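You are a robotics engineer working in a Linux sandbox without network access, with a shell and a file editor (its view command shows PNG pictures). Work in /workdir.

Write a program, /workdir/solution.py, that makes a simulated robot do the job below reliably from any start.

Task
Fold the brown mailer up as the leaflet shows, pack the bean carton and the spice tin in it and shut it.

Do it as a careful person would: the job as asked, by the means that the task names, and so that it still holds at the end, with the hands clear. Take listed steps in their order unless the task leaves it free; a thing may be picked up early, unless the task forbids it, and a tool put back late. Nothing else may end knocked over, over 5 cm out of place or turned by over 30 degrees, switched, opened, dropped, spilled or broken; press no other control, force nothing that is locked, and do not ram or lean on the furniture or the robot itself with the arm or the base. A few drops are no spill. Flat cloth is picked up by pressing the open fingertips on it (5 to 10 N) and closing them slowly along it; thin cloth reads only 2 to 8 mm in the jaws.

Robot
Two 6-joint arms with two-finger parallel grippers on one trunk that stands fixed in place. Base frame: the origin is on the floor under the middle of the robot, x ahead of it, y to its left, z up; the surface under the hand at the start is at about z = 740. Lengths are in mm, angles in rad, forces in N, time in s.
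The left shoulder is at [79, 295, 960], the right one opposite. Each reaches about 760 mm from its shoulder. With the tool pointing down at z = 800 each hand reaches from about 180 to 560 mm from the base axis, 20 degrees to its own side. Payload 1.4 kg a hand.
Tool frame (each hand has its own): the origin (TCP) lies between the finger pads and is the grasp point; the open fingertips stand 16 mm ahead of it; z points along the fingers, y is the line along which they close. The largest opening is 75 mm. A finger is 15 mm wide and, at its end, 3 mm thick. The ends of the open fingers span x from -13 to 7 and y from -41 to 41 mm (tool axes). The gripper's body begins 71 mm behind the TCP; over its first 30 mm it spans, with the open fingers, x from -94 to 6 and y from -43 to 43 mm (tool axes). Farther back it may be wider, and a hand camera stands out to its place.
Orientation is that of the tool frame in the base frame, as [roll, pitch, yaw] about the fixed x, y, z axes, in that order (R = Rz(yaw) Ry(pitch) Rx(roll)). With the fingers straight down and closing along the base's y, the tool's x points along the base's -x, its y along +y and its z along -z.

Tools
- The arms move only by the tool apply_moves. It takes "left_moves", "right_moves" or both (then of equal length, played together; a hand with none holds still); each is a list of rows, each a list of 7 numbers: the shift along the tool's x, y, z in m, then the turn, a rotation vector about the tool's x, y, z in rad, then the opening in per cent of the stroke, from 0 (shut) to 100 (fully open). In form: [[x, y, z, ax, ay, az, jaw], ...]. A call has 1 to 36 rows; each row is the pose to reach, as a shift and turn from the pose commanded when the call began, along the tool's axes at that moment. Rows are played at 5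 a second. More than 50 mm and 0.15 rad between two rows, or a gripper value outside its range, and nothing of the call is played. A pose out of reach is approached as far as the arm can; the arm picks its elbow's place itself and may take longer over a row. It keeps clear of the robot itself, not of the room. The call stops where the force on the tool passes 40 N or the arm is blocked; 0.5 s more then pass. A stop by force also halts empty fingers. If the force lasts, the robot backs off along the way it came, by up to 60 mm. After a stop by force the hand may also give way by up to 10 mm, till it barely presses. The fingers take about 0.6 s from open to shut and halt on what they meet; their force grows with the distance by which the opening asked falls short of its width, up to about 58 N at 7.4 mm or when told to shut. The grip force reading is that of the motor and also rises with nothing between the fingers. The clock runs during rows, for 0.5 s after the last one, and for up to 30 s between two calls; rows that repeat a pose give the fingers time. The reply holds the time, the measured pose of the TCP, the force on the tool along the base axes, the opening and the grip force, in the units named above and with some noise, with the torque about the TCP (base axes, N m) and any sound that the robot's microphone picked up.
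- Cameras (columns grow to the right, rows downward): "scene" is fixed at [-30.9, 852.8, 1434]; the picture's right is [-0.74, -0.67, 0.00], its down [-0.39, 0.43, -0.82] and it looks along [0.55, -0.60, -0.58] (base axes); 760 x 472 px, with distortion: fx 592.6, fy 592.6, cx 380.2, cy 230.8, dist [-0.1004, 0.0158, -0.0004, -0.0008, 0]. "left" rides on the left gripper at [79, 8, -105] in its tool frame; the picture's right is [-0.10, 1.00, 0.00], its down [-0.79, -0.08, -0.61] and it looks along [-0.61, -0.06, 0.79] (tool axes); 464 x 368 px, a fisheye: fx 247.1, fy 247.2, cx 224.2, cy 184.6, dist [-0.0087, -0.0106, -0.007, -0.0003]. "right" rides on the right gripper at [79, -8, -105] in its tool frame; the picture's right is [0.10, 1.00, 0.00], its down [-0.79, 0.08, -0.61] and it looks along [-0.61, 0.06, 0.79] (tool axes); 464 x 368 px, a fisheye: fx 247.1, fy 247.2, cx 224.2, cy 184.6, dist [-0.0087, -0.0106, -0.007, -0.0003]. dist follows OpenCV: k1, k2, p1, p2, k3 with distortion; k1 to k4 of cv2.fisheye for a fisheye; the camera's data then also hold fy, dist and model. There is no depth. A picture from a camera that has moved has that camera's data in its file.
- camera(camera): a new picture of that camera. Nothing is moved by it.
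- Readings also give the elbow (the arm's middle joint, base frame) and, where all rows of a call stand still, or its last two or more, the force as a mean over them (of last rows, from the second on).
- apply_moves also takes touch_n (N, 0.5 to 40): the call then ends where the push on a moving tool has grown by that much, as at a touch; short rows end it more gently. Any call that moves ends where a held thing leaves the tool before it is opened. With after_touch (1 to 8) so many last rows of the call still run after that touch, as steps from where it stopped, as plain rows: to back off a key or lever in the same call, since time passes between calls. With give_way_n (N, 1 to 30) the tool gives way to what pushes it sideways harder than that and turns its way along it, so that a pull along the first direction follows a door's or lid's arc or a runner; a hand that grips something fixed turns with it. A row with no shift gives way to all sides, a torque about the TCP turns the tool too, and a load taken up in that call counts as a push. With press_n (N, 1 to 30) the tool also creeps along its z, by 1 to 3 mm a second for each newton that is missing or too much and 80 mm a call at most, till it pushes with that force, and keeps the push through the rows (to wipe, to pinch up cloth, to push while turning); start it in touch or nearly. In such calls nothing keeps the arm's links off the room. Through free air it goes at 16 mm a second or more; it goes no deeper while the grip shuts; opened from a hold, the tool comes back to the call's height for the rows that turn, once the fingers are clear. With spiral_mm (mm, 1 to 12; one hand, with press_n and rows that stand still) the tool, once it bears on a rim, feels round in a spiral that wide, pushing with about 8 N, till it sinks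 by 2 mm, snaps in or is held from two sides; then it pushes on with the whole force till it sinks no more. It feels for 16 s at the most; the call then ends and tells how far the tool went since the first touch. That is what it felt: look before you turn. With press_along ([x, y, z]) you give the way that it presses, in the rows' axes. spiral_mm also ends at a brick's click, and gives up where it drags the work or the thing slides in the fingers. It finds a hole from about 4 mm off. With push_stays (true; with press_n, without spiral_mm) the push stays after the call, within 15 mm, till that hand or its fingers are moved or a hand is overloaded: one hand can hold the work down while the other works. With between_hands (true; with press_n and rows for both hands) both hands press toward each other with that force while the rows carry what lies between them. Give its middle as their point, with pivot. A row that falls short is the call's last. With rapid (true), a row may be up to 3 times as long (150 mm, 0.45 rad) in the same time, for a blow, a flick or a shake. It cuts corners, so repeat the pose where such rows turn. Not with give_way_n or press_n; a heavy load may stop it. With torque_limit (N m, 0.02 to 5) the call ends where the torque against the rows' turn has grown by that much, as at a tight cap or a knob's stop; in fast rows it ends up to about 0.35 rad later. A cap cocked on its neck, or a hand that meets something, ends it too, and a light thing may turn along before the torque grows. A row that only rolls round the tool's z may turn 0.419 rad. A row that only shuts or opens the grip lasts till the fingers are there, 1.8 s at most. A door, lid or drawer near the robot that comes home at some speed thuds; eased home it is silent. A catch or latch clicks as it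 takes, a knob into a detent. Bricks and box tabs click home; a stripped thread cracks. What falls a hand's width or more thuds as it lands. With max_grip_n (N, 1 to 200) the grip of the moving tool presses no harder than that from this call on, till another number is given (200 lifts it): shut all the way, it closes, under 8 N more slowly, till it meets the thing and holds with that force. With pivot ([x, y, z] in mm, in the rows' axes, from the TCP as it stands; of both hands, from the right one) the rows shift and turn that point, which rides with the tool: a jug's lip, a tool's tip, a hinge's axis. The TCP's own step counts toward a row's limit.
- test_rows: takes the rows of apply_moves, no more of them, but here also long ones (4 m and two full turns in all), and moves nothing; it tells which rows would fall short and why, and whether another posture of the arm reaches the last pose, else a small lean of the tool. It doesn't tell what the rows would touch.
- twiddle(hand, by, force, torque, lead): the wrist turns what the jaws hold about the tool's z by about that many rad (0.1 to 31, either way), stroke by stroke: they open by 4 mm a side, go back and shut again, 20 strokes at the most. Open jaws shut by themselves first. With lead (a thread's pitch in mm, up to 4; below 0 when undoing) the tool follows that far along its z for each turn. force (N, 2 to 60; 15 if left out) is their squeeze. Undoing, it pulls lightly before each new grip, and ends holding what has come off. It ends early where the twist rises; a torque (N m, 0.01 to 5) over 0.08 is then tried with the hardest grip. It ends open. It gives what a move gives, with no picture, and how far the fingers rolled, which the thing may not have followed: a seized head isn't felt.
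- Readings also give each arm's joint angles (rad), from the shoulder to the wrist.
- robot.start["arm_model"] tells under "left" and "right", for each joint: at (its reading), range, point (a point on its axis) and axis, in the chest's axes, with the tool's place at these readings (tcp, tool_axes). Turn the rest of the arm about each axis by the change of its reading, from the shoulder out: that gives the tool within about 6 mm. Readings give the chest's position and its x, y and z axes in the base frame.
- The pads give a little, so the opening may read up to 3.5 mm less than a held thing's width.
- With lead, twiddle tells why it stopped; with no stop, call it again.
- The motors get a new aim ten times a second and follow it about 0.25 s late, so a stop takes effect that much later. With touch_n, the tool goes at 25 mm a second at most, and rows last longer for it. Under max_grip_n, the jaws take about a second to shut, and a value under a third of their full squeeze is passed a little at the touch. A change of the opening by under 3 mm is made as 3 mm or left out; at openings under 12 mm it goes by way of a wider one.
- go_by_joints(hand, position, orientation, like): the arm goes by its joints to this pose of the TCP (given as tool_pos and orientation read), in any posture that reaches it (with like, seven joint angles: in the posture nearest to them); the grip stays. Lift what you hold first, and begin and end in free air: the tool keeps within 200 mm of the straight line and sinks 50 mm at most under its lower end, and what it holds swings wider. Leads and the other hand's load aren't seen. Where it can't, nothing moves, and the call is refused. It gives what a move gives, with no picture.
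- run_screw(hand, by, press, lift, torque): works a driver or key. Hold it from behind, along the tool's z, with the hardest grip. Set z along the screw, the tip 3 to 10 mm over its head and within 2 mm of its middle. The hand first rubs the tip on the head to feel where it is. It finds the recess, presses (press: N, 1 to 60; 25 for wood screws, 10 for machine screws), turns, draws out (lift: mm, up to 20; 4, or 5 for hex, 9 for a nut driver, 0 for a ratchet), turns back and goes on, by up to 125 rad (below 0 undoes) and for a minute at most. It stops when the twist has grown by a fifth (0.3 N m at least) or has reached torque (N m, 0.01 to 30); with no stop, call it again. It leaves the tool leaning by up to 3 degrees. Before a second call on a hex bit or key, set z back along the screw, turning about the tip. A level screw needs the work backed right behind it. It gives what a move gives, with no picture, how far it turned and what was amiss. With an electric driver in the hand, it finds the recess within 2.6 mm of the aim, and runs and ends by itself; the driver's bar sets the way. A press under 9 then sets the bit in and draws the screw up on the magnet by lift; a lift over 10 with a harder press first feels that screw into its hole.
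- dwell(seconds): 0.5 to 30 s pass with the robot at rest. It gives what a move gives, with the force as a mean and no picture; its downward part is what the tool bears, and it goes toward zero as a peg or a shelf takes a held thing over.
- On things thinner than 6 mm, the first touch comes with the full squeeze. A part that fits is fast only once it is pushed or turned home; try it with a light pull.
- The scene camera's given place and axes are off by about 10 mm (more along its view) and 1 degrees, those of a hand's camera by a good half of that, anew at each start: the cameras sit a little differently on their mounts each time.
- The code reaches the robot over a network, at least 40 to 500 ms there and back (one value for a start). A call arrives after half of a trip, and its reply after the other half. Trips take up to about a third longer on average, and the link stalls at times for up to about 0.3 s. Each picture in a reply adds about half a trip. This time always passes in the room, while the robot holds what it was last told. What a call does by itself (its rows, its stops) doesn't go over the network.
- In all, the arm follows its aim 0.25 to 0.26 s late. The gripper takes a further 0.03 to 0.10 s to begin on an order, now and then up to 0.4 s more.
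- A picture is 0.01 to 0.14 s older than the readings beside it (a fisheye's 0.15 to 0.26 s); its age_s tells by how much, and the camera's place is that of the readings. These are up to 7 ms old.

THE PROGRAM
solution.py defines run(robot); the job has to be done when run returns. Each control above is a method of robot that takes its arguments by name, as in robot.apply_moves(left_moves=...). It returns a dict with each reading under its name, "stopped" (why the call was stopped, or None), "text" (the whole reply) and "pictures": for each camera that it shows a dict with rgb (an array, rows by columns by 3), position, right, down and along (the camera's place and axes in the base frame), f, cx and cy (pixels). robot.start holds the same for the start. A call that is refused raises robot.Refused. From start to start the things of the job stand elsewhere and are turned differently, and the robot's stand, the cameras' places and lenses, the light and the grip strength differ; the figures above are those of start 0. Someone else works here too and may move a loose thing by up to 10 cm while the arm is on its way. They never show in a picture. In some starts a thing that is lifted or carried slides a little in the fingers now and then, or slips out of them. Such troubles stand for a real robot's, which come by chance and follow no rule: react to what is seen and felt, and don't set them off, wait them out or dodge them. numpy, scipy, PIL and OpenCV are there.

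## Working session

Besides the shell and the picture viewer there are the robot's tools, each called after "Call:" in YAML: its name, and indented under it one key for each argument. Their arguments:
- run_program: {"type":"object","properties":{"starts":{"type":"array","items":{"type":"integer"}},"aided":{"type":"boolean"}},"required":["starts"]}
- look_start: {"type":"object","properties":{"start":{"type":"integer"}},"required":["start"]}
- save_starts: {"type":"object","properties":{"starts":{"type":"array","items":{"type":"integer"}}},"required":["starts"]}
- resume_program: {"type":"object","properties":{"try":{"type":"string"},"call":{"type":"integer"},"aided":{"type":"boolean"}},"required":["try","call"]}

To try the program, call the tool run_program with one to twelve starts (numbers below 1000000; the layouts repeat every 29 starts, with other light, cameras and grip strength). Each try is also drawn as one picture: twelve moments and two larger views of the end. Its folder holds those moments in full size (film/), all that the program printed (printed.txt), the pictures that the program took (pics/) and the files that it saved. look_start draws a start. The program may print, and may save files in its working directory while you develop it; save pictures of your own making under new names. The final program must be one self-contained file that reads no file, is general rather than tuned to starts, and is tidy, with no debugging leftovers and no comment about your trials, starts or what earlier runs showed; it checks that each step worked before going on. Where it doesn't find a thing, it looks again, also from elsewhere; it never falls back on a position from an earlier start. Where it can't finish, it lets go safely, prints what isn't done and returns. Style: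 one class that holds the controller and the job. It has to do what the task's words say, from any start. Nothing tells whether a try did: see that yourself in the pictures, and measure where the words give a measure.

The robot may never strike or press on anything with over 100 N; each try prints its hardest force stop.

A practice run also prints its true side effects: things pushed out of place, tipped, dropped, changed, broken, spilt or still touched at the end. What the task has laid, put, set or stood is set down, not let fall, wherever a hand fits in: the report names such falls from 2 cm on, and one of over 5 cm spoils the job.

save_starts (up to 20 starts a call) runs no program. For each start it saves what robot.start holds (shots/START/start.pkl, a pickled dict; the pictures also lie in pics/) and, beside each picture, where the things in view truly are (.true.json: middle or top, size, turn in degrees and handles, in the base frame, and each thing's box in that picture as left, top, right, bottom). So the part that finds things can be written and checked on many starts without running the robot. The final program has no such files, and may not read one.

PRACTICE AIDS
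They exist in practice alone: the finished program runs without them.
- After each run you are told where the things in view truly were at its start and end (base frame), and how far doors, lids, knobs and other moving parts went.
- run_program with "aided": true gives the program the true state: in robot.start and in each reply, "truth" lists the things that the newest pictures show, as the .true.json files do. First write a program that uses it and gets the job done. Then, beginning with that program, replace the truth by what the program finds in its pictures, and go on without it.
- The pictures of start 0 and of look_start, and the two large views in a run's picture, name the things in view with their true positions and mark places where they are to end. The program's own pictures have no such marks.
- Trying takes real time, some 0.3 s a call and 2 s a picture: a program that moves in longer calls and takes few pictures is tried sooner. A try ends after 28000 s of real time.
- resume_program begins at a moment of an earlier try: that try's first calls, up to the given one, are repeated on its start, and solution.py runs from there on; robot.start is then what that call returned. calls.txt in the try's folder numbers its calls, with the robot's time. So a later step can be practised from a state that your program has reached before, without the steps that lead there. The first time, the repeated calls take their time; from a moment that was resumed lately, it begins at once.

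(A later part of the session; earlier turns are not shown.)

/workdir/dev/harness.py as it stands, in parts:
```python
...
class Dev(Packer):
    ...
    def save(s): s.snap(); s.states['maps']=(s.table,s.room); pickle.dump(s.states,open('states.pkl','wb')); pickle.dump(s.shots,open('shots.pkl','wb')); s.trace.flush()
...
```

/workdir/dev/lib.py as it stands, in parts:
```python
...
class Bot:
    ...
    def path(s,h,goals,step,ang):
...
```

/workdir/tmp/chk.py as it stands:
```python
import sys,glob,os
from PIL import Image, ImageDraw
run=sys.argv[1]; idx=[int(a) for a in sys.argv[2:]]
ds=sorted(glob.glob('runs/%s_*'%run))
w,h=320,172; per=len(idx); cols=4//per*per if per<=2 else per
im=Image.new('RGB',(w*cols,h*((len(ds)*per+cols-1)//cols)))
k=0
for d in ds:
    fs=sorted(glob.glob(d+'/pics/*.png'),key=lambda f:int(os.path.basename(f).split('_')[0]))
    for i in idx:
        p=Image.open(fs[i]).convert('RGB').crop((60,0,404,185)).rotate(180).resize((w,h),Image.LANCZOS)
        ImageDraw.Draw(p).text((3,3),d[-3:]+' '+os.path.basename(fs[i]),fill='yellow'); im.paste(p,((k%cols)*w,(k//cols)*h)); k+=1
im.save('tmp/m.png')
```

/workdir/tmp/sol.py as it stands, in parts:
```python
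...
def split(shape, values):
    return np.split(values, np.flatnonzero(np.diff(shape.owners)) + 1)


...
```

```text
truly, at the start (base frame, mm): brown mailer middle [312.0, -36.0, 741.0], turned -122.0 degrees; bean carton middle [300.0, 313.0, 751.0], turned 116.0 degrees; brown mailer inside top [315.0, -38.0, 743.0], turned -122.0 degrees; spice tin middle [247.0, -379.0, 749.0], turned -42.0 degrees; brown mailer right back ear middle [323.0, -194.0, 741.0], turned to 0.0 degrees (shut 90.0, open 0.0); brown mailer left front ear middle [300.0, 122.0, 741.0], turned to -0.0 degrees (shut 90.0, open 0.0); brown mailer left outer wall middle [385.0, 80.0, 741.0], turned to 0.0 degrees (shut 90.0, open 0.0); brown mailer right lid wing middle [410.0, -237.0, 741.0], turned to 0.0 degrees (shut 90.0, open 0.0); brown mailer left wall top middle [405.0, 112.0, 741.0], turned to 0.0 degrees (shut 90.0, open 0.0); brown mailer right outer wall middle [238.0, -153.0, 741.0], turned to 0.0 degrees (shut 90.0, open 0.0); brown mailer front wall middle [231.0, 14.0, 741.0], turned to 0.0 degrees (shut 90.0, open 0.0); brown mailer left inner wall middle [425.0, 143.0, 741.0], turned to 0.0 degrees (shut 90.0, open 0.0); brown mailer right wall top middle [218.0, -184.0, 741.0], turned to 0.0 degrees (shut 90.0, open 0.0); brown mailer back wall middle [393.0, -87.0, 741.0], turned to -0.0 degrees (shut 90.0, open 0.0); brown mailer right inner wall middle [199.0, -215.0, 741.0], turned to 0.0 degrees (shut 90.0, open 0.0); brown mailer left back ear middle [459.0, 21.0, 741.0], turned to 0.0 degrees (shut 90.0, open 0.0)
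truly, at the end (base frame, mm): brown mailer right wall top middle [429.0, -106.0, 810.0], turned to 89.7 degrees (shut 90.0, open 0.0); brown mailer left wall top middle [428.0, 94.0, 810.0], turned to 87.9 degrees (shut 90.0, open 0.0); brown mailer right outer wall middle [430.0, -110.0, 776.0], turned to 89.6 degrees (shut 90.0, open 0.0); brown mailer right lid wing middle [430.0, -99.0, 782.0], turned to 89.1 degrees (shut 90.0, open 0.0); brown mailer right inner wall middle [429.0, -103.0, 776.0], turned to 89.7 degrees (shut 90.0, open 0.0); brown mailer left outer wall middle [428.0, 97.0, 776.0], turned to 89.6 degrees (shut 90.0, open 0.0); brown mailer left inner wall middle [428.0, 90.0, 776.0], turned to 91.5 degrees (shut 90.0, open 0.0); brown mailer left lid wing middle [429.0, 86.0, 782.0], turned to 89.1 degrees (shut 90.0, open 0.0); brown mailer lid middle [429.0, -6.0, 807.0], turned to 91.1 degrees (shut 90.0, open 0.0); brown mailer front wall middle [367.0, -7.0, 775.0], turned to 89.2 degrees (shut 90.0, open 0.0); leaflet middle [721.0, 258.0, 873.0], turned -89.0 degrees
truly, parts that move: brown mailer right back ear turns from 90 (shut) to 0 (open) degrees: 0 at the start, -14.7 to 166.2 on the way, 89.6 at the end; brown mailer left front ear turns from 90 (shut) to 0 (open) degrees: -0 at the start, -60.6 to 150 on the way, 89.5 at the end; brown mailer left outer wall turns from 90 (shut) to 0 (open) degrees: 0 at the start, 0 to 90.7 on the way, 89.6 at the end; brown mailer right lid wing turns from 90 (shut) to 0 (open) degrees: 0 at the start, -0.1 to 164 on the way, 89.1 at the end; brown mailer left wall top turns from 90 (shut) to 0 (open) degrees: 0 at the start, 0 to 89.7 on the way, 87.9 at the end; brown mailer right outer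 wall turns from 90 (shut) to 0 (open) degrees: 0 at the start, 0 to 90.4 on the way, 89.6 at the end; brown mailer front wall turns from 90 (shut) to 0 (open) degrees: 0 at the start, 0 to 155.9 on the way, 89.2 at the end; brown mailer left inner wall turns from 90 (shut) to 0 (open) degrees: 0 at the start, 0 to 118.9 on the way, 91.5 at the end

start 328: the program ran to its end; ended at 1732 s after 959 calls; force stops 0; side effects: none; picture: runs/183_start328/film.png
truly, at the start (base frame, mm): brown mailer middle [408.0, -14.0, 741.0], turned -131.0 degrees; bean carton middle [278.0, 271.0, 751.0], turned -124.0 degrees; brown mailer inside top [411.0, -17.0, 743.0], turned -131.0 degrees; spice tin middle [318.0, -381.0, 749.0], turned -120.0 degrees; brown mailer right back ear middle [395.0, -172.0, 741.0], turned to 0.0 degrees (shut 90.0, open 0.0); brown mailer right outer wall middle [318.0, -118.0, 741.0], turned to 0.0 degrees (shut 90.0, open 0.0); brown mailer right wall top middle [293.0, -146.0, 741.0], turned to 0.0 degrees (shut 90.0, open 0.0); brown mailer right inner wall middle [269.0, -173.0, 741.0], turned to 0.0 degrees (shut 90.0, open 0.0); brown mailer right lid wing middle [474.0, -228.0, 741.0], turned to 0.0 degrees (shut 90.0, open 0.0); brown mailer front wall middle [337.0, 49.0, 741.0], turned to 0.0 degrees (shut 90.0, open 0.0); brown mailer back wall middle [480.0, -77.0, 741.0], turned to -0.0 degrees (shut 90.0, open 0.0); brown mailer right front ear middle [253.0, -48.0, 741.0], turned to -0.0 degrees (shut 90.0, open 0.0); brown mailer lid middle [551.0, -139.0, 741.0], turned to -0.0 degrees (shut 90.0, open 0.0); brown mailer left front ear middle [422.0, 144.0, 741.0], turned to -0.0 degrees (shut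 90.0, open 0.0); brown mailer tuck flap middle [618.0, -199.0, 741.0], turned to -0.0 degrees (shut 90.0, open 0.0); brown mailer left outer wall middle [499.0, 89.0, 741.0], turned to 0.0 degrees (shut 90.0, open 0.0)
truly, at the end (base frame, mm): brown mailer right wall top middle [429.0, -109.0, 810.0], turned to 88.7 degrees (shut 90.0, open 0.0); brown mailer left wall top middle [420.0, 91.0, 810.0], turned to 88.1 degrees (shut 90.0, open 0.0); brown mailer right outer wall middle [429.0, -113.0, 776.0], turned to 89.6 degrees (shut 90.0, open 0.0); brown mailer right inner wall middle [428.0, -106.0, 776.0], turned to 90.7 degrees (shut 90.0, open 0.0); brown mailer right lid wing middle [429.0, -101.0, 782.0], turned to 89.1 degrees (shut 90.0, open 0.0); brown mailer left outer wall middle [420.0, 94.0, 776.0], turned to 89.6 degrees (shut 90.0, open 0.0); brown mailer left inner wall middle [420.0, 87.0, 776.0], turned to 91.3 degrees (shut 90.0, open 0.0); brown mailer left lid wing middle [421.0, 83.0, 782.0], turned to 89.1 degrees (shut 90.0, open 0.0); brown mailer front wall middle [362.0, -12.0, 775.0], turned to 89.2 degrees (shut 90.0, open 0.0); brown mailer lid middle [425.0, -9.0, 807.0], turned to 91.1 degrees (shut 90.0, open 0.0)
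truly, parts that move: brown mailer right back ear turns from 90 (shut) to 0 (open) degrees: 0 at the start, -25.9 to 165.5 on the way, 89.5 at the end; brown mailer right outer wall turns from 90 (shut) to 0 (open) degrees: 0 at the start, 0 to 90.4 on the way, 89.6 at the end; brown mailer right wall top turns from 90 (shut) to 0 (open) degrees: 0 at the start, -0.2 to 99.8 on the way, 88.7 at the end; brown mailer right inner wall turns from 90 (shut) to 0 (open) degrees: 0 at the start, -1.6 to 110.1 on the way, 90.7 at the end; brown mailer right lid wing turns from 90 (shut) to 0 (open) degrees: 0 at the start, 0 to 162.4 on the way, 89.1 at the end; brown mailer front wall turns from 90 (shut) to 0 (open) degrees: 0 at the start, 0 to 154.8 on the way, 89.2 at the end; brown mailer back wall turns from 90 (shut) to 0 (open) degrees: -0 at the start, -0 to 148 on the way, 91.1 at the end; brown mailer right front ear turns from 90 (shut) to 0 (open) degrees: -0 at the start, -56.6 to 146.1 on the way, 89.5 at the end

start 329: the program ran to its end; ended at 1928 s after 988 calls; force stops 0; side effects: none; picture: runs/183_start329/film.png
truly, at the start (base frame, mm): brown mailer middle [448.0, -29.0, 741.0], turned -91.0 degrees; bean carton middle [463.0, 359.0, 751.0], turned 25.0 degrees; brown mailer inside top [452.0, -29.0, 743.0], turned -91.0 degrees; spice tin middle [606.0, -336.0, 749.0], turned -38.0 degrees; brown mailer right inner wall middle [446.0, -241.0, 741.0], turned to 0.0 degrees (shut 90.0, open 0.0); brown mailer right wall top middle [446.0, -204.0, 741.0], turned to 0.0 degrees (shut 90.0, open 0.0); brown mailer left inner wall middle [451.0, 182.0, 741.0], turned to 0.0 degrees (shut 90.0, open 0.0); brown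 mailer right front ear middle [353.0, -156.0, 741.0], turned to -0.0 degrees (shut 90.0, open 0.0); brown mailer right outer wall middle [447.0, -167.0, 741.0], turned to 0.0 degrees (shut 90.0, open 0.0); brown mailer left wall top middle [451.0, 146.0, 741.0], turned to 0.0 degrees (shut 90.0, open 0.0); brown mailer left front ear middle [356.0, 99.0, 741.0], turned to -0.0 degrees (shut 90.0, open 0.0)
truly, at the end (base frame, mm): brown mailer right wall top middle [426.0, -101.0, 809.0], turned to 92.6 degrees (shut 90.0, open 0.0); brown mailer left wall top middle [425.0, 100.0, 810.0], turned to 88.4 degrees (shut 90.0, open 0.0); brown mailer right outer wall middle [427.0, -104.0, 776.0], turned to 89.6 degrees (shut 90.0, open 0.0); brown mailer right lid wing middle [427.0, -93.0, 782.0], turned to 89.1 degrees (shut 90.0, open 0.0); brown mailer right inner wall middle [426.0, -97.0, 776.0], turned to 86.8 degrees (shut 90.0, open 0.0); brown mailer left outer wall middle [425.0, 103.0, 776.0], turned to 89.6 degrees (shut 90.0, open 0.0); brown mailer left inner wall middle [425.0, 96.0, 776.0], turned to 91.0 degrees (shut 90.0, open 0.0); brown mailer left lid wing middle [426.0, 92.0, 782.0], turned to 89.1 degrees (shut 90.0, open 0.0); brown mailer front wall middle [364.0, -1.0, 775.0], turned to 89.2 degrees (shut 90.0, open 0.0); brown mailer lid middle [426.0, -1.0, 807.0], turned to 91.1 degrees (shut 90.0, open 0.0)
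truly, parts that move: brown mailer right inner wall turns from 90 (shut) to 0 (open) degrees: 0 at the start, 0 to 99.4 on the way, 86.8 at the end; brown mailer right wall top turns from 90 (shut) to 0 (open) degrees: 0 at the start, 0 to 99.8 on the way, 92.6 at the end; brown mailer left inner wall turns from 90 (shut) to 0 (open) degrees: 0 at the start, -0.9 to 110.2 on the way, 91 at the end; brown mailer right front ear turns from 90 (shut) to 0 (open) degrees: -0 at the start, -62.4 to 151.6 on the way, 89.5 at the end; brown mailer right outer wall turns from 90 (shut) to 0 (open) degrees: 0 at the start, 0 to 90.4 on the way, 89.6 at the end; brown mailer left wall top turns from 90 (shut) to 0 (open) degrees: 0 at the start, -0.2 to 90.3 on the way, 88.4 at the end; brown mailer left front ear turns from 90 (shut) to 0 (open) degrees: -0 at the start, -62.4 to 146.8 on the way, 89.5 at the end; brown mailer right back ear turns from 90 (shut) to 0 (open) degrees: 0 at the start, -29 to 170.9 on the way, 89.6 at the end

start 330: the program ran to its end; ended at 1787 s after 1042 calls; force stops 0; side effects: none; picture: runs/183_start330/film.png
truly, at the start (base frame, mm): brown mailer middle [444.0, -24.0, 741.0], turned -114.0 degrees; bean carton middle [392.0, 382.0, 751.0], turned -158.0 degrees; brown mailer inside top [448.0, -26.0, 743.0], turned -114.0 degrees; spice tin middle [427.0, -406.0, 749.0], turned 76.0 degrees; brown mailer left front ear middle [411.0, 131.0, 741.0], turned to -0.0 degrees (shut 90.0, open 0.0); brown mailer right front ear middle [306.0, -101.0, 741.0], turned to -0.0 degrees (shut 90.0, open 0.0); brown mailer front wall middle [358.0, 15.0, 741.0], turned to 0.0 degrees (shut 90.0, open 0.0);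 brown mailer right wall top middle [372.0, -184.0, 741.0], turned to 0.0 degrees (shut 90.0, open 0.0); brown mailer left outer wall middle [501.0, 101.0, 741.0], turned to 0.0 degrees (shut 90.0, open 0.0); brown mailer right outer wall middle [387.0, -150.0, 741.0], turned to 0.0 degrees (shut 90.0, open 0.0); brown mailer left wall top middle [517.0, 135.0, 741.0], turned to 0.0 degrees (shut 90.0, open 0.0); brown mailer right inner wall middle [357.0, -217.0, 741.0], turned to 0.0 degrees (shut 90.0, open 0.0); brown mailer left inner wall middle [532.0, 168.0, 741.0], turned to 0.0 degrees (shut 90.0, open 0.0); brown mailer right back ear middle [477.0, -179.0, 741.0], turned to 0.0 degrees (shut 90.0, open 0.0); brown mailer left back ear middle [583.0, 53.0, 741.0], turned to 0.0 degrees (shut 90.0, open 0.0); brown mailer back wall middle [531.0, -64.0, 741.0], turned to -0.0 degrees (shut 90.0, open 0.0)
truly, at the end (base frame, mm): brown mailer right wall top middle [426.0, -104.0, 810.0], turned to 87.2 degrees (shut 90.0, open 0.0); brown mailer left wall top middle [419.0, 96.0, 810.0], turned to 88.4 degrees (shut 90.0, open 0.0); brown mailer right outer wall middle [426.0, -108.0, 776.0], turned to 89.6 degrees (shut 90.0, open 0.0); brown mailer left outer wall middle [419.0, 99.0, 776.0], turned to 89.6 degrees (shut 90.0, open 0.0); brown mailer right inner wall middle [426.0, -101.0, 776.0], turned to 92.2 degrees (shut 90.0, open 0.0); brown mailer right lid wing middle [426.0, -97.0, 782.0], turned to 89.1 degrees (shut 90.0, open 0.0); brown mailer left inner wall middle [419.0, 92.0, 776.0], turned to 91.0 degrees (shut 90.0, open 0.0); brown mailer left lid wing middle [420.0, 88.0, 782.0], turned to 89.1 degrees (shut 90.0, open 0.0);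 brown mailer front wall middle [361.0, -6.0, 775.0], turned to 89.2 degrees (shut 90.0, open 0.0); brown mailer lid middle [423.0, -4.0, 807.0], turned to 91.1 degrees (shut 90.0, open 0.0)
truly, parts that move: brown mailer left front ear turns from 90 (shut) to 0 (open) degrees: -0 at the start, -60.8 to 151 on the way, 89.5 at the end; brown mailer right front ear turns from 90 (shut) to 0 (open) degrees: -0 at the start, -60.8 to 145.3 on the way, 89.5 at the end; brown mailer front wall turns from 90 (shut) to 0 (open) degrees: 0 at the start, 0 to 156 on the way, 89.2 at the end; brown mailer right wall top turns from 90 (shut) to 0 (open) degrees: 0 at the start, 0 to 99.1 on the way, 87.2 at the end; brown mailer left outer wall turns from 90 (shut) to 0 (open) degrees: 0 at the start, 0 to 90.4 on the way, 89.6 at the end; brown mailer right outer wall turns from 90 (shut) to 0 (open) degrees: 0 at the start, 0 to 90.4 on the way, 89.6 at the end; brown mailer left wall top turns from 90 (shut) to 0 (open) degrees: 0 at the start, 0 to 89.8 on the way, 88.4 at the end; brown mailer right inner wall turns from 90 (shut) to 0 (open) degrees: 0 at the start, 0 to 109.2 on the way, 92.2 at the end

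start 331: the program ran to its end; ended at 1982 s after 1041 calls; force stops 0; side effects: none; picture: runs/183_start331/film.png
truly, at the start (base frame, mm): brown mailer middle [376.0, -12.0, 741.0], turned -94.0 degrees; bean carton middle [499.0, 350.0, 751.0], turned -21.0 degrees; brown mailer inside top [380.0, -13.0, 743.0], turned -94.0 degrees; spice tin middle [559.0, -252.0, 749.0], turned -167.0 degrees; brown mailer left front ear middle [291.0, 122.0, 741.0], turned to -0.0 degrees (shut 90.0, open 0.0); brown mailer left outer wall middle [386.0, 125.0, 741.0], turned to 0.0 degrees (shut 90.0, open 0.0); brown mailer left wall top middle [388.0, 162.0, 741.0], turned to 0.0 degrees (shut 90.0, open 0.0); brown mailer left inner wall middle [391.0, 199.0, 741.0], turned to 0.0 degrees (shut 90.0, open 0.0); brown mailer front wall middle [281.0, -6.0, 741.0], turned to 0.0 degrees (shut 90.0, open 0.0); brown mailer left back ear middle [479.0, 108.0, 741.0], turned to 0.0 degrees (shut 90.0, open 0.0); brown mailer back wall middle [472.0, -19.0, 741.0], turned to -0.0 degrees (shut 90.0, open 0.0); brown mailer right inner wall middle [361.0, -223.0, 741.0], turned to 0.0 degrees (shut 90.0, open 0.0); brown mailer right front ear middle [273.0, -133.0, 741.0], turned to -0.0 degrees (shut 90.0, open 0.0); brown mailer left lid wing middle [574.0, 92.0, 741.0], turned to 0.0 degrees (shut 90.0, open 0.0); brown mailer right outer wall middle [367.0, -149.0, 741.0], turned to 0.0 degrees (shut 90.0, open 0.0); brown mailer lid middle [565.0, -25.0, 741.0], turned to -0.0 degrees (shut 90.0, open 0.0)
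truly, at the end (base frame, mm): brown mailer right wall top middle [433.0, -108.0, 810.0], turned to 88.4 degrees (shut 90.0, open 0.0); brown mailer left wall top middle [419.0, 92.0, 810.0], turned to 88.0 degrees (shut 90.0, open 0.0); brown mailer right outer wall middle [433.0, -112.0, 776.0], turned to 89.6 degrees (shut 90.0, open 0.0); brown mailer right inner wall middle [433.0, -105.0, 776.0], turned to 91.0 degrees (shut 90.0, open 0.0); brown mailer right lid wing middle [433.0, -100.0, 782.0], turned to 89.1 degrees (shut 90.0, open 0.0); brown mailer left outer wall middle [419.0, 95.0, 776.0], turned to 89.6 degrees (shut 90.0, open 0.0); brown mailer left inner wall middle [420.0, 88.0, 776.0], turned to 91.4 degrees (shut 90.0, open 0.0); brown mailer left lid wing middle [421.0, 84.0, 782.0], turned to 89.1 degrees (shut 90.0, open 0.0); brown mailer front wall middle [364.0, -13.0, 775.0], turned to 89.2 degrees (shut 90.0, open 0.0); brown mailer lid middle [426.0, -8.0, 807.0], turned to 91.1 degrees (shut 90.0, open 0.0)
truly, parts that move: brown mailer left front ear turns from 90 (shut) to 0 (open) degrees: -0 at the start, -59.8 to 147.1 on the way, 89.5 at the end; brown mailer left outer wall turns from 90 (shut) to 0 (open) degrees: 0 at the start, 0 to 90.4 on the way, 89.6 at the end; brown mailer left wall top turns from 90 (shut) to 0 (open) degrees: 0 at the start, 0 to 89.4 on the way, 88 at the end; brown mailer left inner wall turns from 90 (shut) to 0 (open) degrees: 0 at the start, -1.1 to 111.5 on the way, 91.4 at the end; brown mailer front wall turns from 90 (shut) to 0 (open) degrees: 0 at the start, 0 to 155.7 on the way, 89.2 at the end; brown mailer left back ear turns from 90 (shut) to 0 (open) degrees: 0 at the start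, -24.6 to 164.7 on the way, 89.6 at the end; brown mailer back wall turns from 90 (shut) to 0 (open) degrees: -0 at the start, -0 to 147.4 on the way, 91.1 at the end; brown mailer right inner wall turns from 90 (shut) to 0 (open) degrees: 0 at the start, -1.4 to 109.8 on the way, 91 at the end

start 332: the program ran to its end; ended at 1614 s after 934 calls; force stops 0; side effects: none; picture: runs/183_start332/film.png
truly, at the start (base frame, mm): brown mailer middle [454.0, -59.0, 741.0], turned 146.0 degrees; bean carton middle [461.0, 280.0, 751.0], turned 44.0 degrees; brown mailer inside top [451.0, -63.0, 743.0], turned 146.0 degrees; spice tin middle [470.0, -418.0, 749.0], turned -92.0 degrees; brown mailer lid middle [348.0, -217.0, 741.0], turned to -0.0 degrees (shut 90.0, open 0.0); brown mailer back wall middle [400.0, -139.0, 741.0], turned to -0.0 degrees (shut 90.0, open 0.0); brown mailer right lid wing middle [250.0, -152.0, 741.0], turned to 0.0 degrees (shut 90.0, open 0.0); brown mailer right back ear middle [295.0, -67.0, 741.0], turned to 0.0 degrees (shut 90.0, open 0.0); brown mailer tuck flap middle [298.0, -292.0, 741.0], turned to -0.0 degrees (shut 90.0, open 0.0); brown mailer left lid wing middle [446.0, -283.0, 741.0], turned to 0.0 degrees (shut 90.0, open 0.0); brown mailer left back ear middle [507.0, -209.0, 741.0], turned to 0.0 degrees (shut 90.0, open 0.0); brown mailer right outer wall middle [339.0, 17.0, 741.0], turned to -0.0 degrees (shut 90.0, open 0.0); brown mailer right wall top middle [308.0, 38.0, 741.0], turned to 0.0 degrees (shut 90.0, open 0.0); brown mailer left outer wall middle [568.0, -136.0, 741.0], turned to 0.0 degrees (shut 90.0, open 0.0); brown mailer right inner wall middle [278.0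, 58.0, 741.0], turned to 0.0 degrees (shut 90.0, open 0.0); brown mailer front wall middle [507.0, 20.0, 741.0], turned to 0.0 degrees (shut 90.0, open 0.0)
truly, at the end (base frame, mm): brown mailer right wall top middle [431.0, -105.0, 810.0], turned to 89.9 degrees (shut 90.0, open 0.0); brown mailer left wall top middle [420.0, 96.0, 810.0], turned to 88.0 degrees (shut 90.0, open 0.0); brown mailer right outer wall middle [432.0, -108.0, 776.0], turned to 89.6 degrees (shut 90.0, open 0.0); brown mailer left outer wall middle [420.0, 99.0, 776.0], turned to 89.6 degrees (shut 90.0, open 0.0); brown mailer right lid wing middle [432.0, -97.0, 782.0], turned to 89.1 degrees (shut 90.0, open 0.0); brown mailer right inner wall middle [431.0, -101.0, 776.0], turned to 89.5 degrees (shut 90.0, open 0.0); brown mailer left inner wall middle [421.0, 92.0, 776.0], turned to 91.4 degrees (shut 90.0, open 0.0); brown mailer left lid wing middle [422.0, 88.0, 782.0], turned to 89.1 degrees (shut 90.0, open 0.0); brown mailer front wall middle [364.0, -8.0, 775.0], turned to 89.2 degrees (shut 90.0, open 0.0); brown mailer lid middle [426.0, -4.0, 807.0], turned to 91.1 degrees (shut 90.0, open 0.0); brown mailer back wall middle [487.0, -1.0, 776.0], turned to 91.1 degrees (shut 90.0, open 0.0)
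truly, parts that move: brown mailer lid turns from 90 (shut) to 0 (open) degrees: -0 at the start, -31.5 to 91.1 on the way, 91.1 at the end; brown mailer back wall turns from 90 (shut) to 0 (open) degrees: -0 at the start, -0 to 149.9 on the way, 91.1 at the end; brown mailer right lid wing turns from 90 (shut) to 0 (open) degrees: 0 at the start, 0 to 160.7 on the way, 89.1 at the end; brown mailer right back ear turns from 90 (shut) to 0 (open) degrees: 0 at the start, -31.1 to 166.3 on the way, 89.6 at the end; brown mailer tuck flap turns from 90 (shut) to 0 (open) degrees: -0 at the start, -1.4 to 126 on the way, 88.5 at the end; brown mailer left lid wing turns from 90 (shut) to 0 (open) degrees: 0 at the start, 0 to 172 on the way, 89.1 at the end; brown mailer left back ear turns from 90 (shut) to 0 (open) degrees: 0 at the start, -31.1 to 162.7 on the way, 89.6 at the end; brown mailer right outer wall turns from 90 (shut) to 0 (open) degrees: -0 at the start, -0 to 90.4 on the way, 89.6 at the end

start 333: the program ran to its end; ended at 1756 s after 969 calls; force stops 0; side effects: none; picture: runs/183_start333/film.png
truly, at the start (base frame, mm): brown mailer middle [397.0, 64.0, 741.0], turned -98.0 degrees; bean carton middle [527.0, 349.0, 751.0], turned 158.0 degrees; brown mailer inside top [401.0, 63.0, 743.0], turned -98.0 degrees; spice tin middle [325.0, -392.0, 749.0], turned -168.0 degrees; brown mailer right front ear middle [285.0, -49.0, 741.0], turned to -0.0 degrees (shut 90.0, open 0.0); brown mailer right wall top middle [371.0, -109.0, 741.0], turned to 0.0 degrees (shut 90.0, open 0.0); brown mailer right outer wall middle [377.0, -72.0, 741.0], turned to 0.0 degrees (shut 90.0, open 0.0); brown mailer left front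 ear middle [322.0, 204.0, 741.0], turned to -0.0 degrees (shut 90.0, open 0.0); brown mailer right inner wall middle [366.0, -146.0, 741.0], turned to 0.0 degrees (shut 90.0, open 0.0); brown mailer front wall middle [303.0, 78.0, 741.0], turned to 0.0 degrees (shut 90.0, open 0.0); brown mailer left outer wall middle [417.0, 200.0, 741.0], turned to 0.0 degrees (shut 90.0, open 0.0); brown mailer left wall top middle [422.0, 237.0, 741.0], turned to 0.0 degrees (shut 90.0, open 0.0); brown mailer left inner wall middle [428.0, 273.0, 741.0], turned to 0.0 degrees (shut 90.0, open 0.0); brown mailer right back ear middle [471.0, -76.0, 741.0], turned to 0.0 degrees (shut 90.0, open 0.0); brown mailer left back ear middle [509.0, 176.0, 741.0], turned to 0.0 degrees (shut 90.0, open 0.0); brown mailer back wall middle [491.0, 50.0, 741.0], turned to -0.0 degrees (shut 90.0, open 0.0)
truly, at the end (base frame, mm): brown mailer right wall top middle [430.0, -110.0, 810.0], turned to 88.6 degrees (shut 90.0, open 0.0); brown mailer left wall top middle [419.0, 90.0, 810.0], turned to 88.0 degrees (shut 90.0, open 0.0); brown mailer right outer wall middle [430.0, -113.0, 776.0], turned to 89.6 degrees (shut 90.0, open 0.0); brown mailer right inner wall middle [430.0, -106.0, 776.0], turned to 90.8 degrees (shut 90.0, open 0.0); brown mailer right lid wing middle [430.0, -102.0, 782.0], turned to 89.1 degrees (shut 90.0, open 0.0); brown mailer left outer wall middle [419.0, 94.0, 776.0], turned to 89.6 degrees (shut 90.0, open 0.0); brown mailer left inner wall middle [419.0, 86.0, 776.0], turned to 91.4 degrees (shut 90.0, open 0.0); brown mailer left lid wing middle [420.0, 82.0, 782.0], turned to 89.1 degrees (shut 90.0, open 0.0); brown mailer front wall middle [363.0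, -13.0, 775.0], turned to 89.2 degrees (shut 90.0, open 0.0); brown mailer lid middle [425.0, -10.0, 807.0], turned to 91.1 degrees (shut 90.0, open 0.0)
truly, parts that move: brown mailer right front ear turns from 90 (shut) to 0 (open) degrees: -0 at the start, -60.6 to 146.1 on the way, 89.5 at the end; brown mailer right wall top turns from 90 (shut) to 0 (open) degrees: 0 at the start, 0 to 99.8 on the way, 88.6 at the end; brown mailer right outer wall turns from 90 (shut) to 0 (open) degrees: 0 at the start, 0 to 90.4 on the way, 89.6 at the end; brown mailer left front ear turns from 90 (shut) to 0 (open) degrees: -0 at the start, -60.6 to 146.8 on the way, 89.5 at the end; brown mailer right inner wall turns from 90 (shut) to 0 (open) degrees: 0 at the start, -1.3 to 109.7 on the way, 90.8 at the end; brown mailer front wall turns from 90 (shut) to 0 (open) degrees: 0 at the start, 0 to 156 on the way, 89.2 at the end; brown mailer left outer wall turns from 90 (shut) to 0 (open) degrees: 0 at the start, 0 to 90.4 on the way, 89.6 at the end; brown mailer left wall top turns from 90 (shut) to 0 (open) degrees: 0 at the start, -0.2 to 89.8 on the way, 88 at the end

start 334: the program ran to its end; ended at 2032 s after 1067 calls; force stops 1, the hardest at 40 N; side effects: none; picture: runs/183_start334/film.png
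truly, at the start (base frame, mm): brown mailer middle [433.0, -171.0, 741.0], turned -79.0 degrees; bean carton middle [387.0, 136.0, 751.0], turned 78.0 degrees; brown mailer inside top [437.0, -170.0, 743.0], turned -79.0 degrees; spice tin middle [257.0, -449.0, 749.0], turned 115.0 degrees; brown mailer left front ear middle [317.0, -64.0, 741.0], turned to -0.0 degrees (shut 90.0, open 0.0); brown mailer right front ear middle [365.0, -314.0, 741.0], turned to -0.0 degrees (shut 90.0, open 0.0); brown mailer left wall top middle [400.0, 1.0, 741.0], turned to 0.0 degrees (shut 90.0, open 0.0); brown mailer left outer wall middle [407.0, -36.0, 741.0], turned to 0.0 degrees (shut 90.0, open 0.0); brown mailer left inner wall middle [393.0, 37.0, 741.0], turned to 0.0 degrees (shut 90.0, open 0.0); brown mailer front wall middle [340.0, -189.0, 741.0], turned to 0.0 degrees (shut 90.0, open 0.0); brown mailer right outer wall middle [460.0, -306.0, 741.0], turned to 0.0 degrees (shut 90.0, open 0.0); brown mailer right wall top middle [467.0, -343.0, 741.0], turned to 0.0 degrees (shut 90.0, open 0.0); brown mailer right inner wall middle [474.0, -379.0, 741.0], turned to 0.0 degrees (shut 90.0, open 0.0); brown mailer left back ear middle [502.0, -28.0, 741.0], turned to 0.0 degrees (shut 90.0, open 0.0); brown mailer right back ear middle [550.0, -278.0, 741.0], turned to 0.0 degrees (shut 90.0, open 0.0); brown mailer back wall middle [527.0, -153.0, 741.0], turned to -0.0 degrees (shut 90.0, open 0.0)
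truly, at the end (base frame, mm): brown mailer right wall top middle [435.0, -105.0, 810.0], turned to 89.7 degrees (shut 90.0, open 0.0); brown mailer left wall top middle [427.0, 96.0, 810.0], turned to 88.0 degrees (shut 90.0, open 0.0); brown mailer right outer wall middle [435.0, -108.0, 776.0], turned to 89.6 degrees (shut 90.0, open 0.0); brown mailer left outer wall middle [427.0, 99.0, 776.0], turned to 89.6 degrees (shut 90.0, open 0.0); brown mailer right lid wing middle [435.0, -97.0, 782.0], turned to 89.1 degrees (shut 90.0, open 0.0); brown mailer right inner wall middle [435.0, -101.0, 776.0], turned to 89.7 degrees (shut 90.0, open 0.0); brown mailer left inner wall middle [428.0, 92.0, 776.0], turned to 91.4 degrees (shut 90.0, open 0.0); brown mailer left lid wing middle [428.0, 88.0, 782.0], turned to 89.1 degrees (shut 90.0, open 0.0); brown mailer front wall middle [369.0, -7.0, 775.0], turned to 89.2 degrees (shut 90.0, open 0.0); brown mailer tuck flap middle [372.0, -7.0, 774.0], turned to 88.5 degrees (shut 90.0, open 0.0); brown mailer lid middle [431.0, -4.0, 807.0], turned to 91.1 degrees (shut 90.0, open 0.0)
truly, parts that move: brown mailer left front ear turns from 90 (shut) to 0 (open) degrees: -0 at the start, -60.9 to 147.1 on the way, 89.5 at the end; brown mailer right front ear turns from 90 (shut) to 0 (open) degrees: -0 at the start, -60.9 to 147.7 on the way, 89.5 at the end; brown mailer left wall top turns from 90 (shut) to 0 (open) degrees: 0 at the start, 0 to 89.5 on the way, 88 at the end; brown mailer left outer wall turns from 90 (shut) to 0 (open) degrees: 0 at the start, 0 to 90.4 on the way, 89.6 at the end; brown mailer left inner wall turns from 90 (shut) to 0 (open) degrees: 0 at the start, -1.2 to 111.3 on the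 way, 91.4 at the end; brown mailer front wall turns from 90 (shut) to 0 (open) degrees: 0 at the start, 0 to 156.1 on the way, 89.2 at the end; brown mailer right outer wall turns from 90 (shut) to 0 (open) degrees: 0 at the start, 0 to 90.4 on the way, 89.6 at the end; brown mailer right wall top turns from 90 (shut) to 0 (open) degrees: 0 at the start, 0 to 99.8 on the way, 89.7 at the end
Trouble: stopped in row 3 (left hand): the force on the tool passed its limit at 40 N (the readings are from after the stop); the commanded pose is now the measured one

start 342: the program ran to its end; ended at 1823 s after 1059 calls; force stops 0; side effects: none; picture: runs/183_start342/film.png
truly, at the start (base frame, mm): brown mailer middle [366.0, -16.0, 741.0], turned -141.0 degrees; bean carton middle [372.0, 425.0, 751.0], turned 151.0 degrees; brown mailer inside top [369.0, -19.0, 743.0], turned -141.0 degrees; spice tin middle [383.0, -421.0, 749.0], turned -23.0 degrees; brown mailer right back ear middle [327.0, -170.0, 741.0], turned to 0.0 degrees (shut 90.0, open 0.0); brown mailer right outer wall middle [260.0, -103.0, 741.0], turned to 0.0 degrees (shut 90.0, open 0.0); brown mailer front wall middle [306.0, 58.0, 741.0], turned to 0.0 degrees (shut 90.0, open 0.0); brown mailer right wall top middle [231.0, -127.0, 741.0], turned to 0.0 degrees (shut 90.0, open 0.0); brown mailer right inner wall middle [203.0, -150.0, 741.0], turned to 0.0 degrees (shut 90.0, open 0.0); brown mailer left front ear middle [405.0, 138.0, 741.0], turned to -0.0 degrees (shut 90.0, open 0.0); brown mailer back wall middle [427.0, -90.0, 741.0], turned to -0.0 degrees (shut 90.0, open 0.0); brown mailer right lid wing middle [396.0, -237.0, 741.0], turned to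 0.0 degrees (shut 90.0, open 0.0); brown mailer right front ear middle [208.0, -24.0, 741.0], turned to -0.0 degrees (shut 90.0, open 0.0); brown mailer left outer wall middle [473.0, 71.0, 741.0], turned to 0.0 degrees (shut 90.0, open 0.0); brown mailer lid middle [486.0, -162.0, 741.0], turned to -0.0 degrees (shut 90.0, open 0.0); brown mailer left wall top middle [502.0, 95.0, 741.0], turned to 0.0 degrees (shut 90.0, open 0.0)
truly, at the end (base frame, mm): brown mailer right wall top middle [430.0, -105.0, 810.0], turned to 90.1 degrees (shut 90.0, open 0.0); brown mailer left wall top middle [423.0, 95.0, 810.0], turned to 88.2 degrees (shut 90.0, open 0.0); brown mailer right outer wall middle [430.0, -108.0, 776.0], turned to 89.6 degrees (shut 90.0, open 0.0); brown mailer right lid wing middle [430.0, -97.0, 782.0], turned to 89.1 degrees (shut 90.0, open 0.0); brown mailer right inner wall middle [429.0, -101.0, 776.0], turned to 89.3 degrees (shut 90.0, open 0.0); brown mailer left outer wall middle [422.0, 99.0, 776.0], turned to 89.6 degrees (shut 90.0, open 0.0); brown mailer left inner wall middle [423.0, 91.0, 776.0], turned to 91.2 degrees (shut 90.0, open 0.0); brown mailer left lid wing middle [424.0, 87.0, 782.0], turned to 89.1 degrees (shut 90.0, open 0.0); brown mailer front wall middle [364.0, -7.0, 775.0], turned to 89.2 degrees (shut 90.0, open 0.0); brown mailer lid middle [426.0, -5.0, 807.0], turned to 91.1 degrees (shut 90.0, open 0.0)
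truly, parts that move: brown mailer right back ear turns from 90 (shut) to 0 (open) degrees: 0 at the start, -30.1 to 164.7 on the way, 89.6 at the end; brown mailer right outer wall turns from 90 (shut) to 0 (open) degrees: 0 at the start, 0 to 90.4 on the way, 89.6 at the end; brown mailer front wall turns from 90 (shut) to 0 (open) degrees: 0 at the start, 0 to 154.5 on the way, 89.2 at the end; brown mailer right wall top turns from 90 (shut) to 0 (open) degrees: 0 at the start, 0 to 99.7 on the way, 90.1 at the end; brown mailer right inner wall turns from 90 (shut) to 0 (open) degrees: 0 at the start, -1.7 to 107.7 on the way, 89.3 at the end; brown mailer left front ear turns from 90 (shut) to 0 (open) degrees: -0 at the start, -55.8 to 151 on the way, 89.5 at the end; brown mailer back wall turns from 90 (shut) to 0 (open) degrees: -0 at the start, -0 to 149.2 on the way, 91.1 at the end; brown mailer right lid wing turns from 90 (shut) to 0 (open) degrees: 0 at the start, -0.1 to 164 on the way, 89.1 at the end
Trouble: the spice tin has slipped from the fingers
```

```bash
cd /workdir && diff solution.py tmp/solution_183.py && echo same && python3 tmp/chk.py 183 -17 -1; ls -la tmp/m.png; wc -l solution.py; python3 -c "import ast;ast.parse(open('solution.py').read());print('ok')"
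```

```text
same
-rw-r--r-- 1 agent agent 1692044 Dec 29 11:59 tmp/m.png
2158 solution.py
ok
```

View /workdir/tmp/m.png

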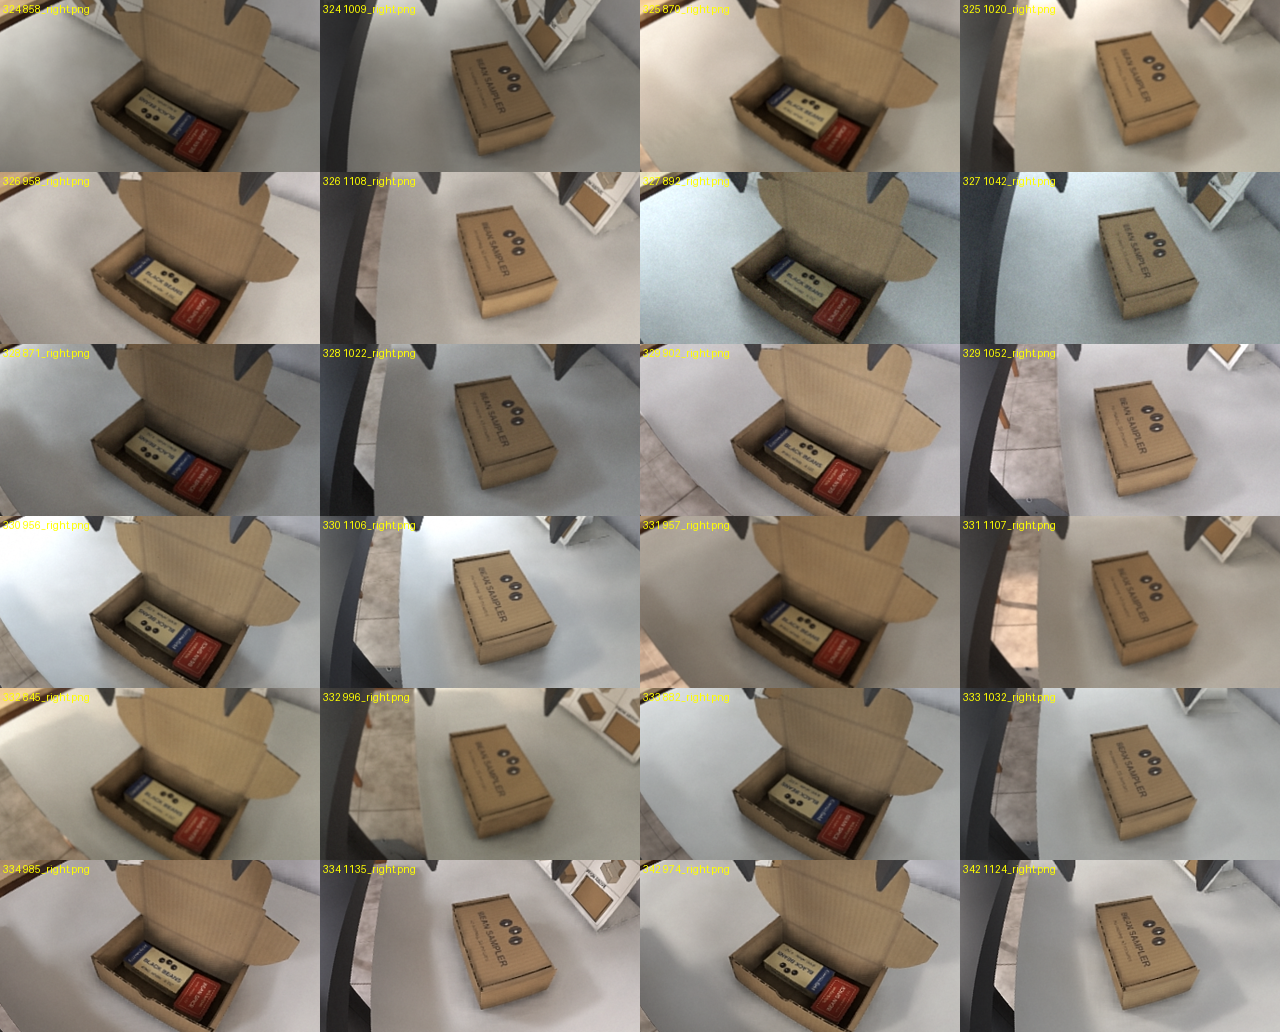

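```bash
cd /workdir && cat tmp/chk.py; ls -d */ | head -30; ls tries 2>/dev/null | tail -15
```

```text
import sys,glob,os
from PIL import Image, ImageDraw
run=sys.argv[1]; idx=[int(a) for a in sys.argv[2:]]
ds=sorted(glob.glob('runs/%s_*'%run))
w,h=320,172; per=len(idx); cols=4//per*per if per<=2 else per
im=Image.new('RGB',(w*cols,h*((len(ds)*per+cols-1)//cols)))
k=0
for d in ds:
    fs=sorted(glob.glob(d+'/pics/*.png'),key=lambda f:int(os.path.basename(f).split('_')[0]))
    for i in idx:
        p=Image.open(fs[i]).convert('RGB').crop((60,0,404,185)).rotate(180).resize((w,h),Image.LANCZOS)
        ImageDraw.Draw(p).text((3,3),d[-3:]+' '+os.path.basename(fs[i]),fill='yellow'); im.paste(p,((k%cols)*w,(k//cols)*h)); k+=1
im.save('tmp/m.png')
dev/
pics/
runs/
shots/
src/
start0/
tmp/
```

```bash
cd /workdir && d=$(ls -d runs/183_*325); ls $d; cat $d/printed.txt | tail -30; python3 - <<'E'
import glob,os
from PIL import Image
d=glob.glob('runs/183_*325')[0]
fs=sorted(glob.glob(d+'/pics/*.png'),key=lambda f:int(os.path.basename(f).split('_')[0]))
print([os.path.basename(f) for f in fs[-24:]])
im=Image.new('RGB',(1400,1100))
for k,i in enumerate([-19,-18,-17,-16]):
    p=Image.open(fs[i]).convert('RGB').rotate(180).resize((700,550),Image.LANCZOS)
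    im.paste(p,((k%2)*700,(k//2)*550))
im.save('tmp/m2.png')
E
```

```text
calls.txt
film
film.png
pics
printed.txt
solution.py
['818_left.png', '834_left.png', '838_left.png', '843_right.png', '847_right.png', '860_left.png', '864_left.png', '870_right.png', '874_right.png', '931_left.png', '935_left.png', '940_right.png', '944_right.png', '957_left.png', '961_left.png', '966_right.png', '970_right.png', '980_left.png', '983_left.png', '986_left.png', '1007_left.png', '1011_left.png', '1016_right.png', '1020_right.png']
```

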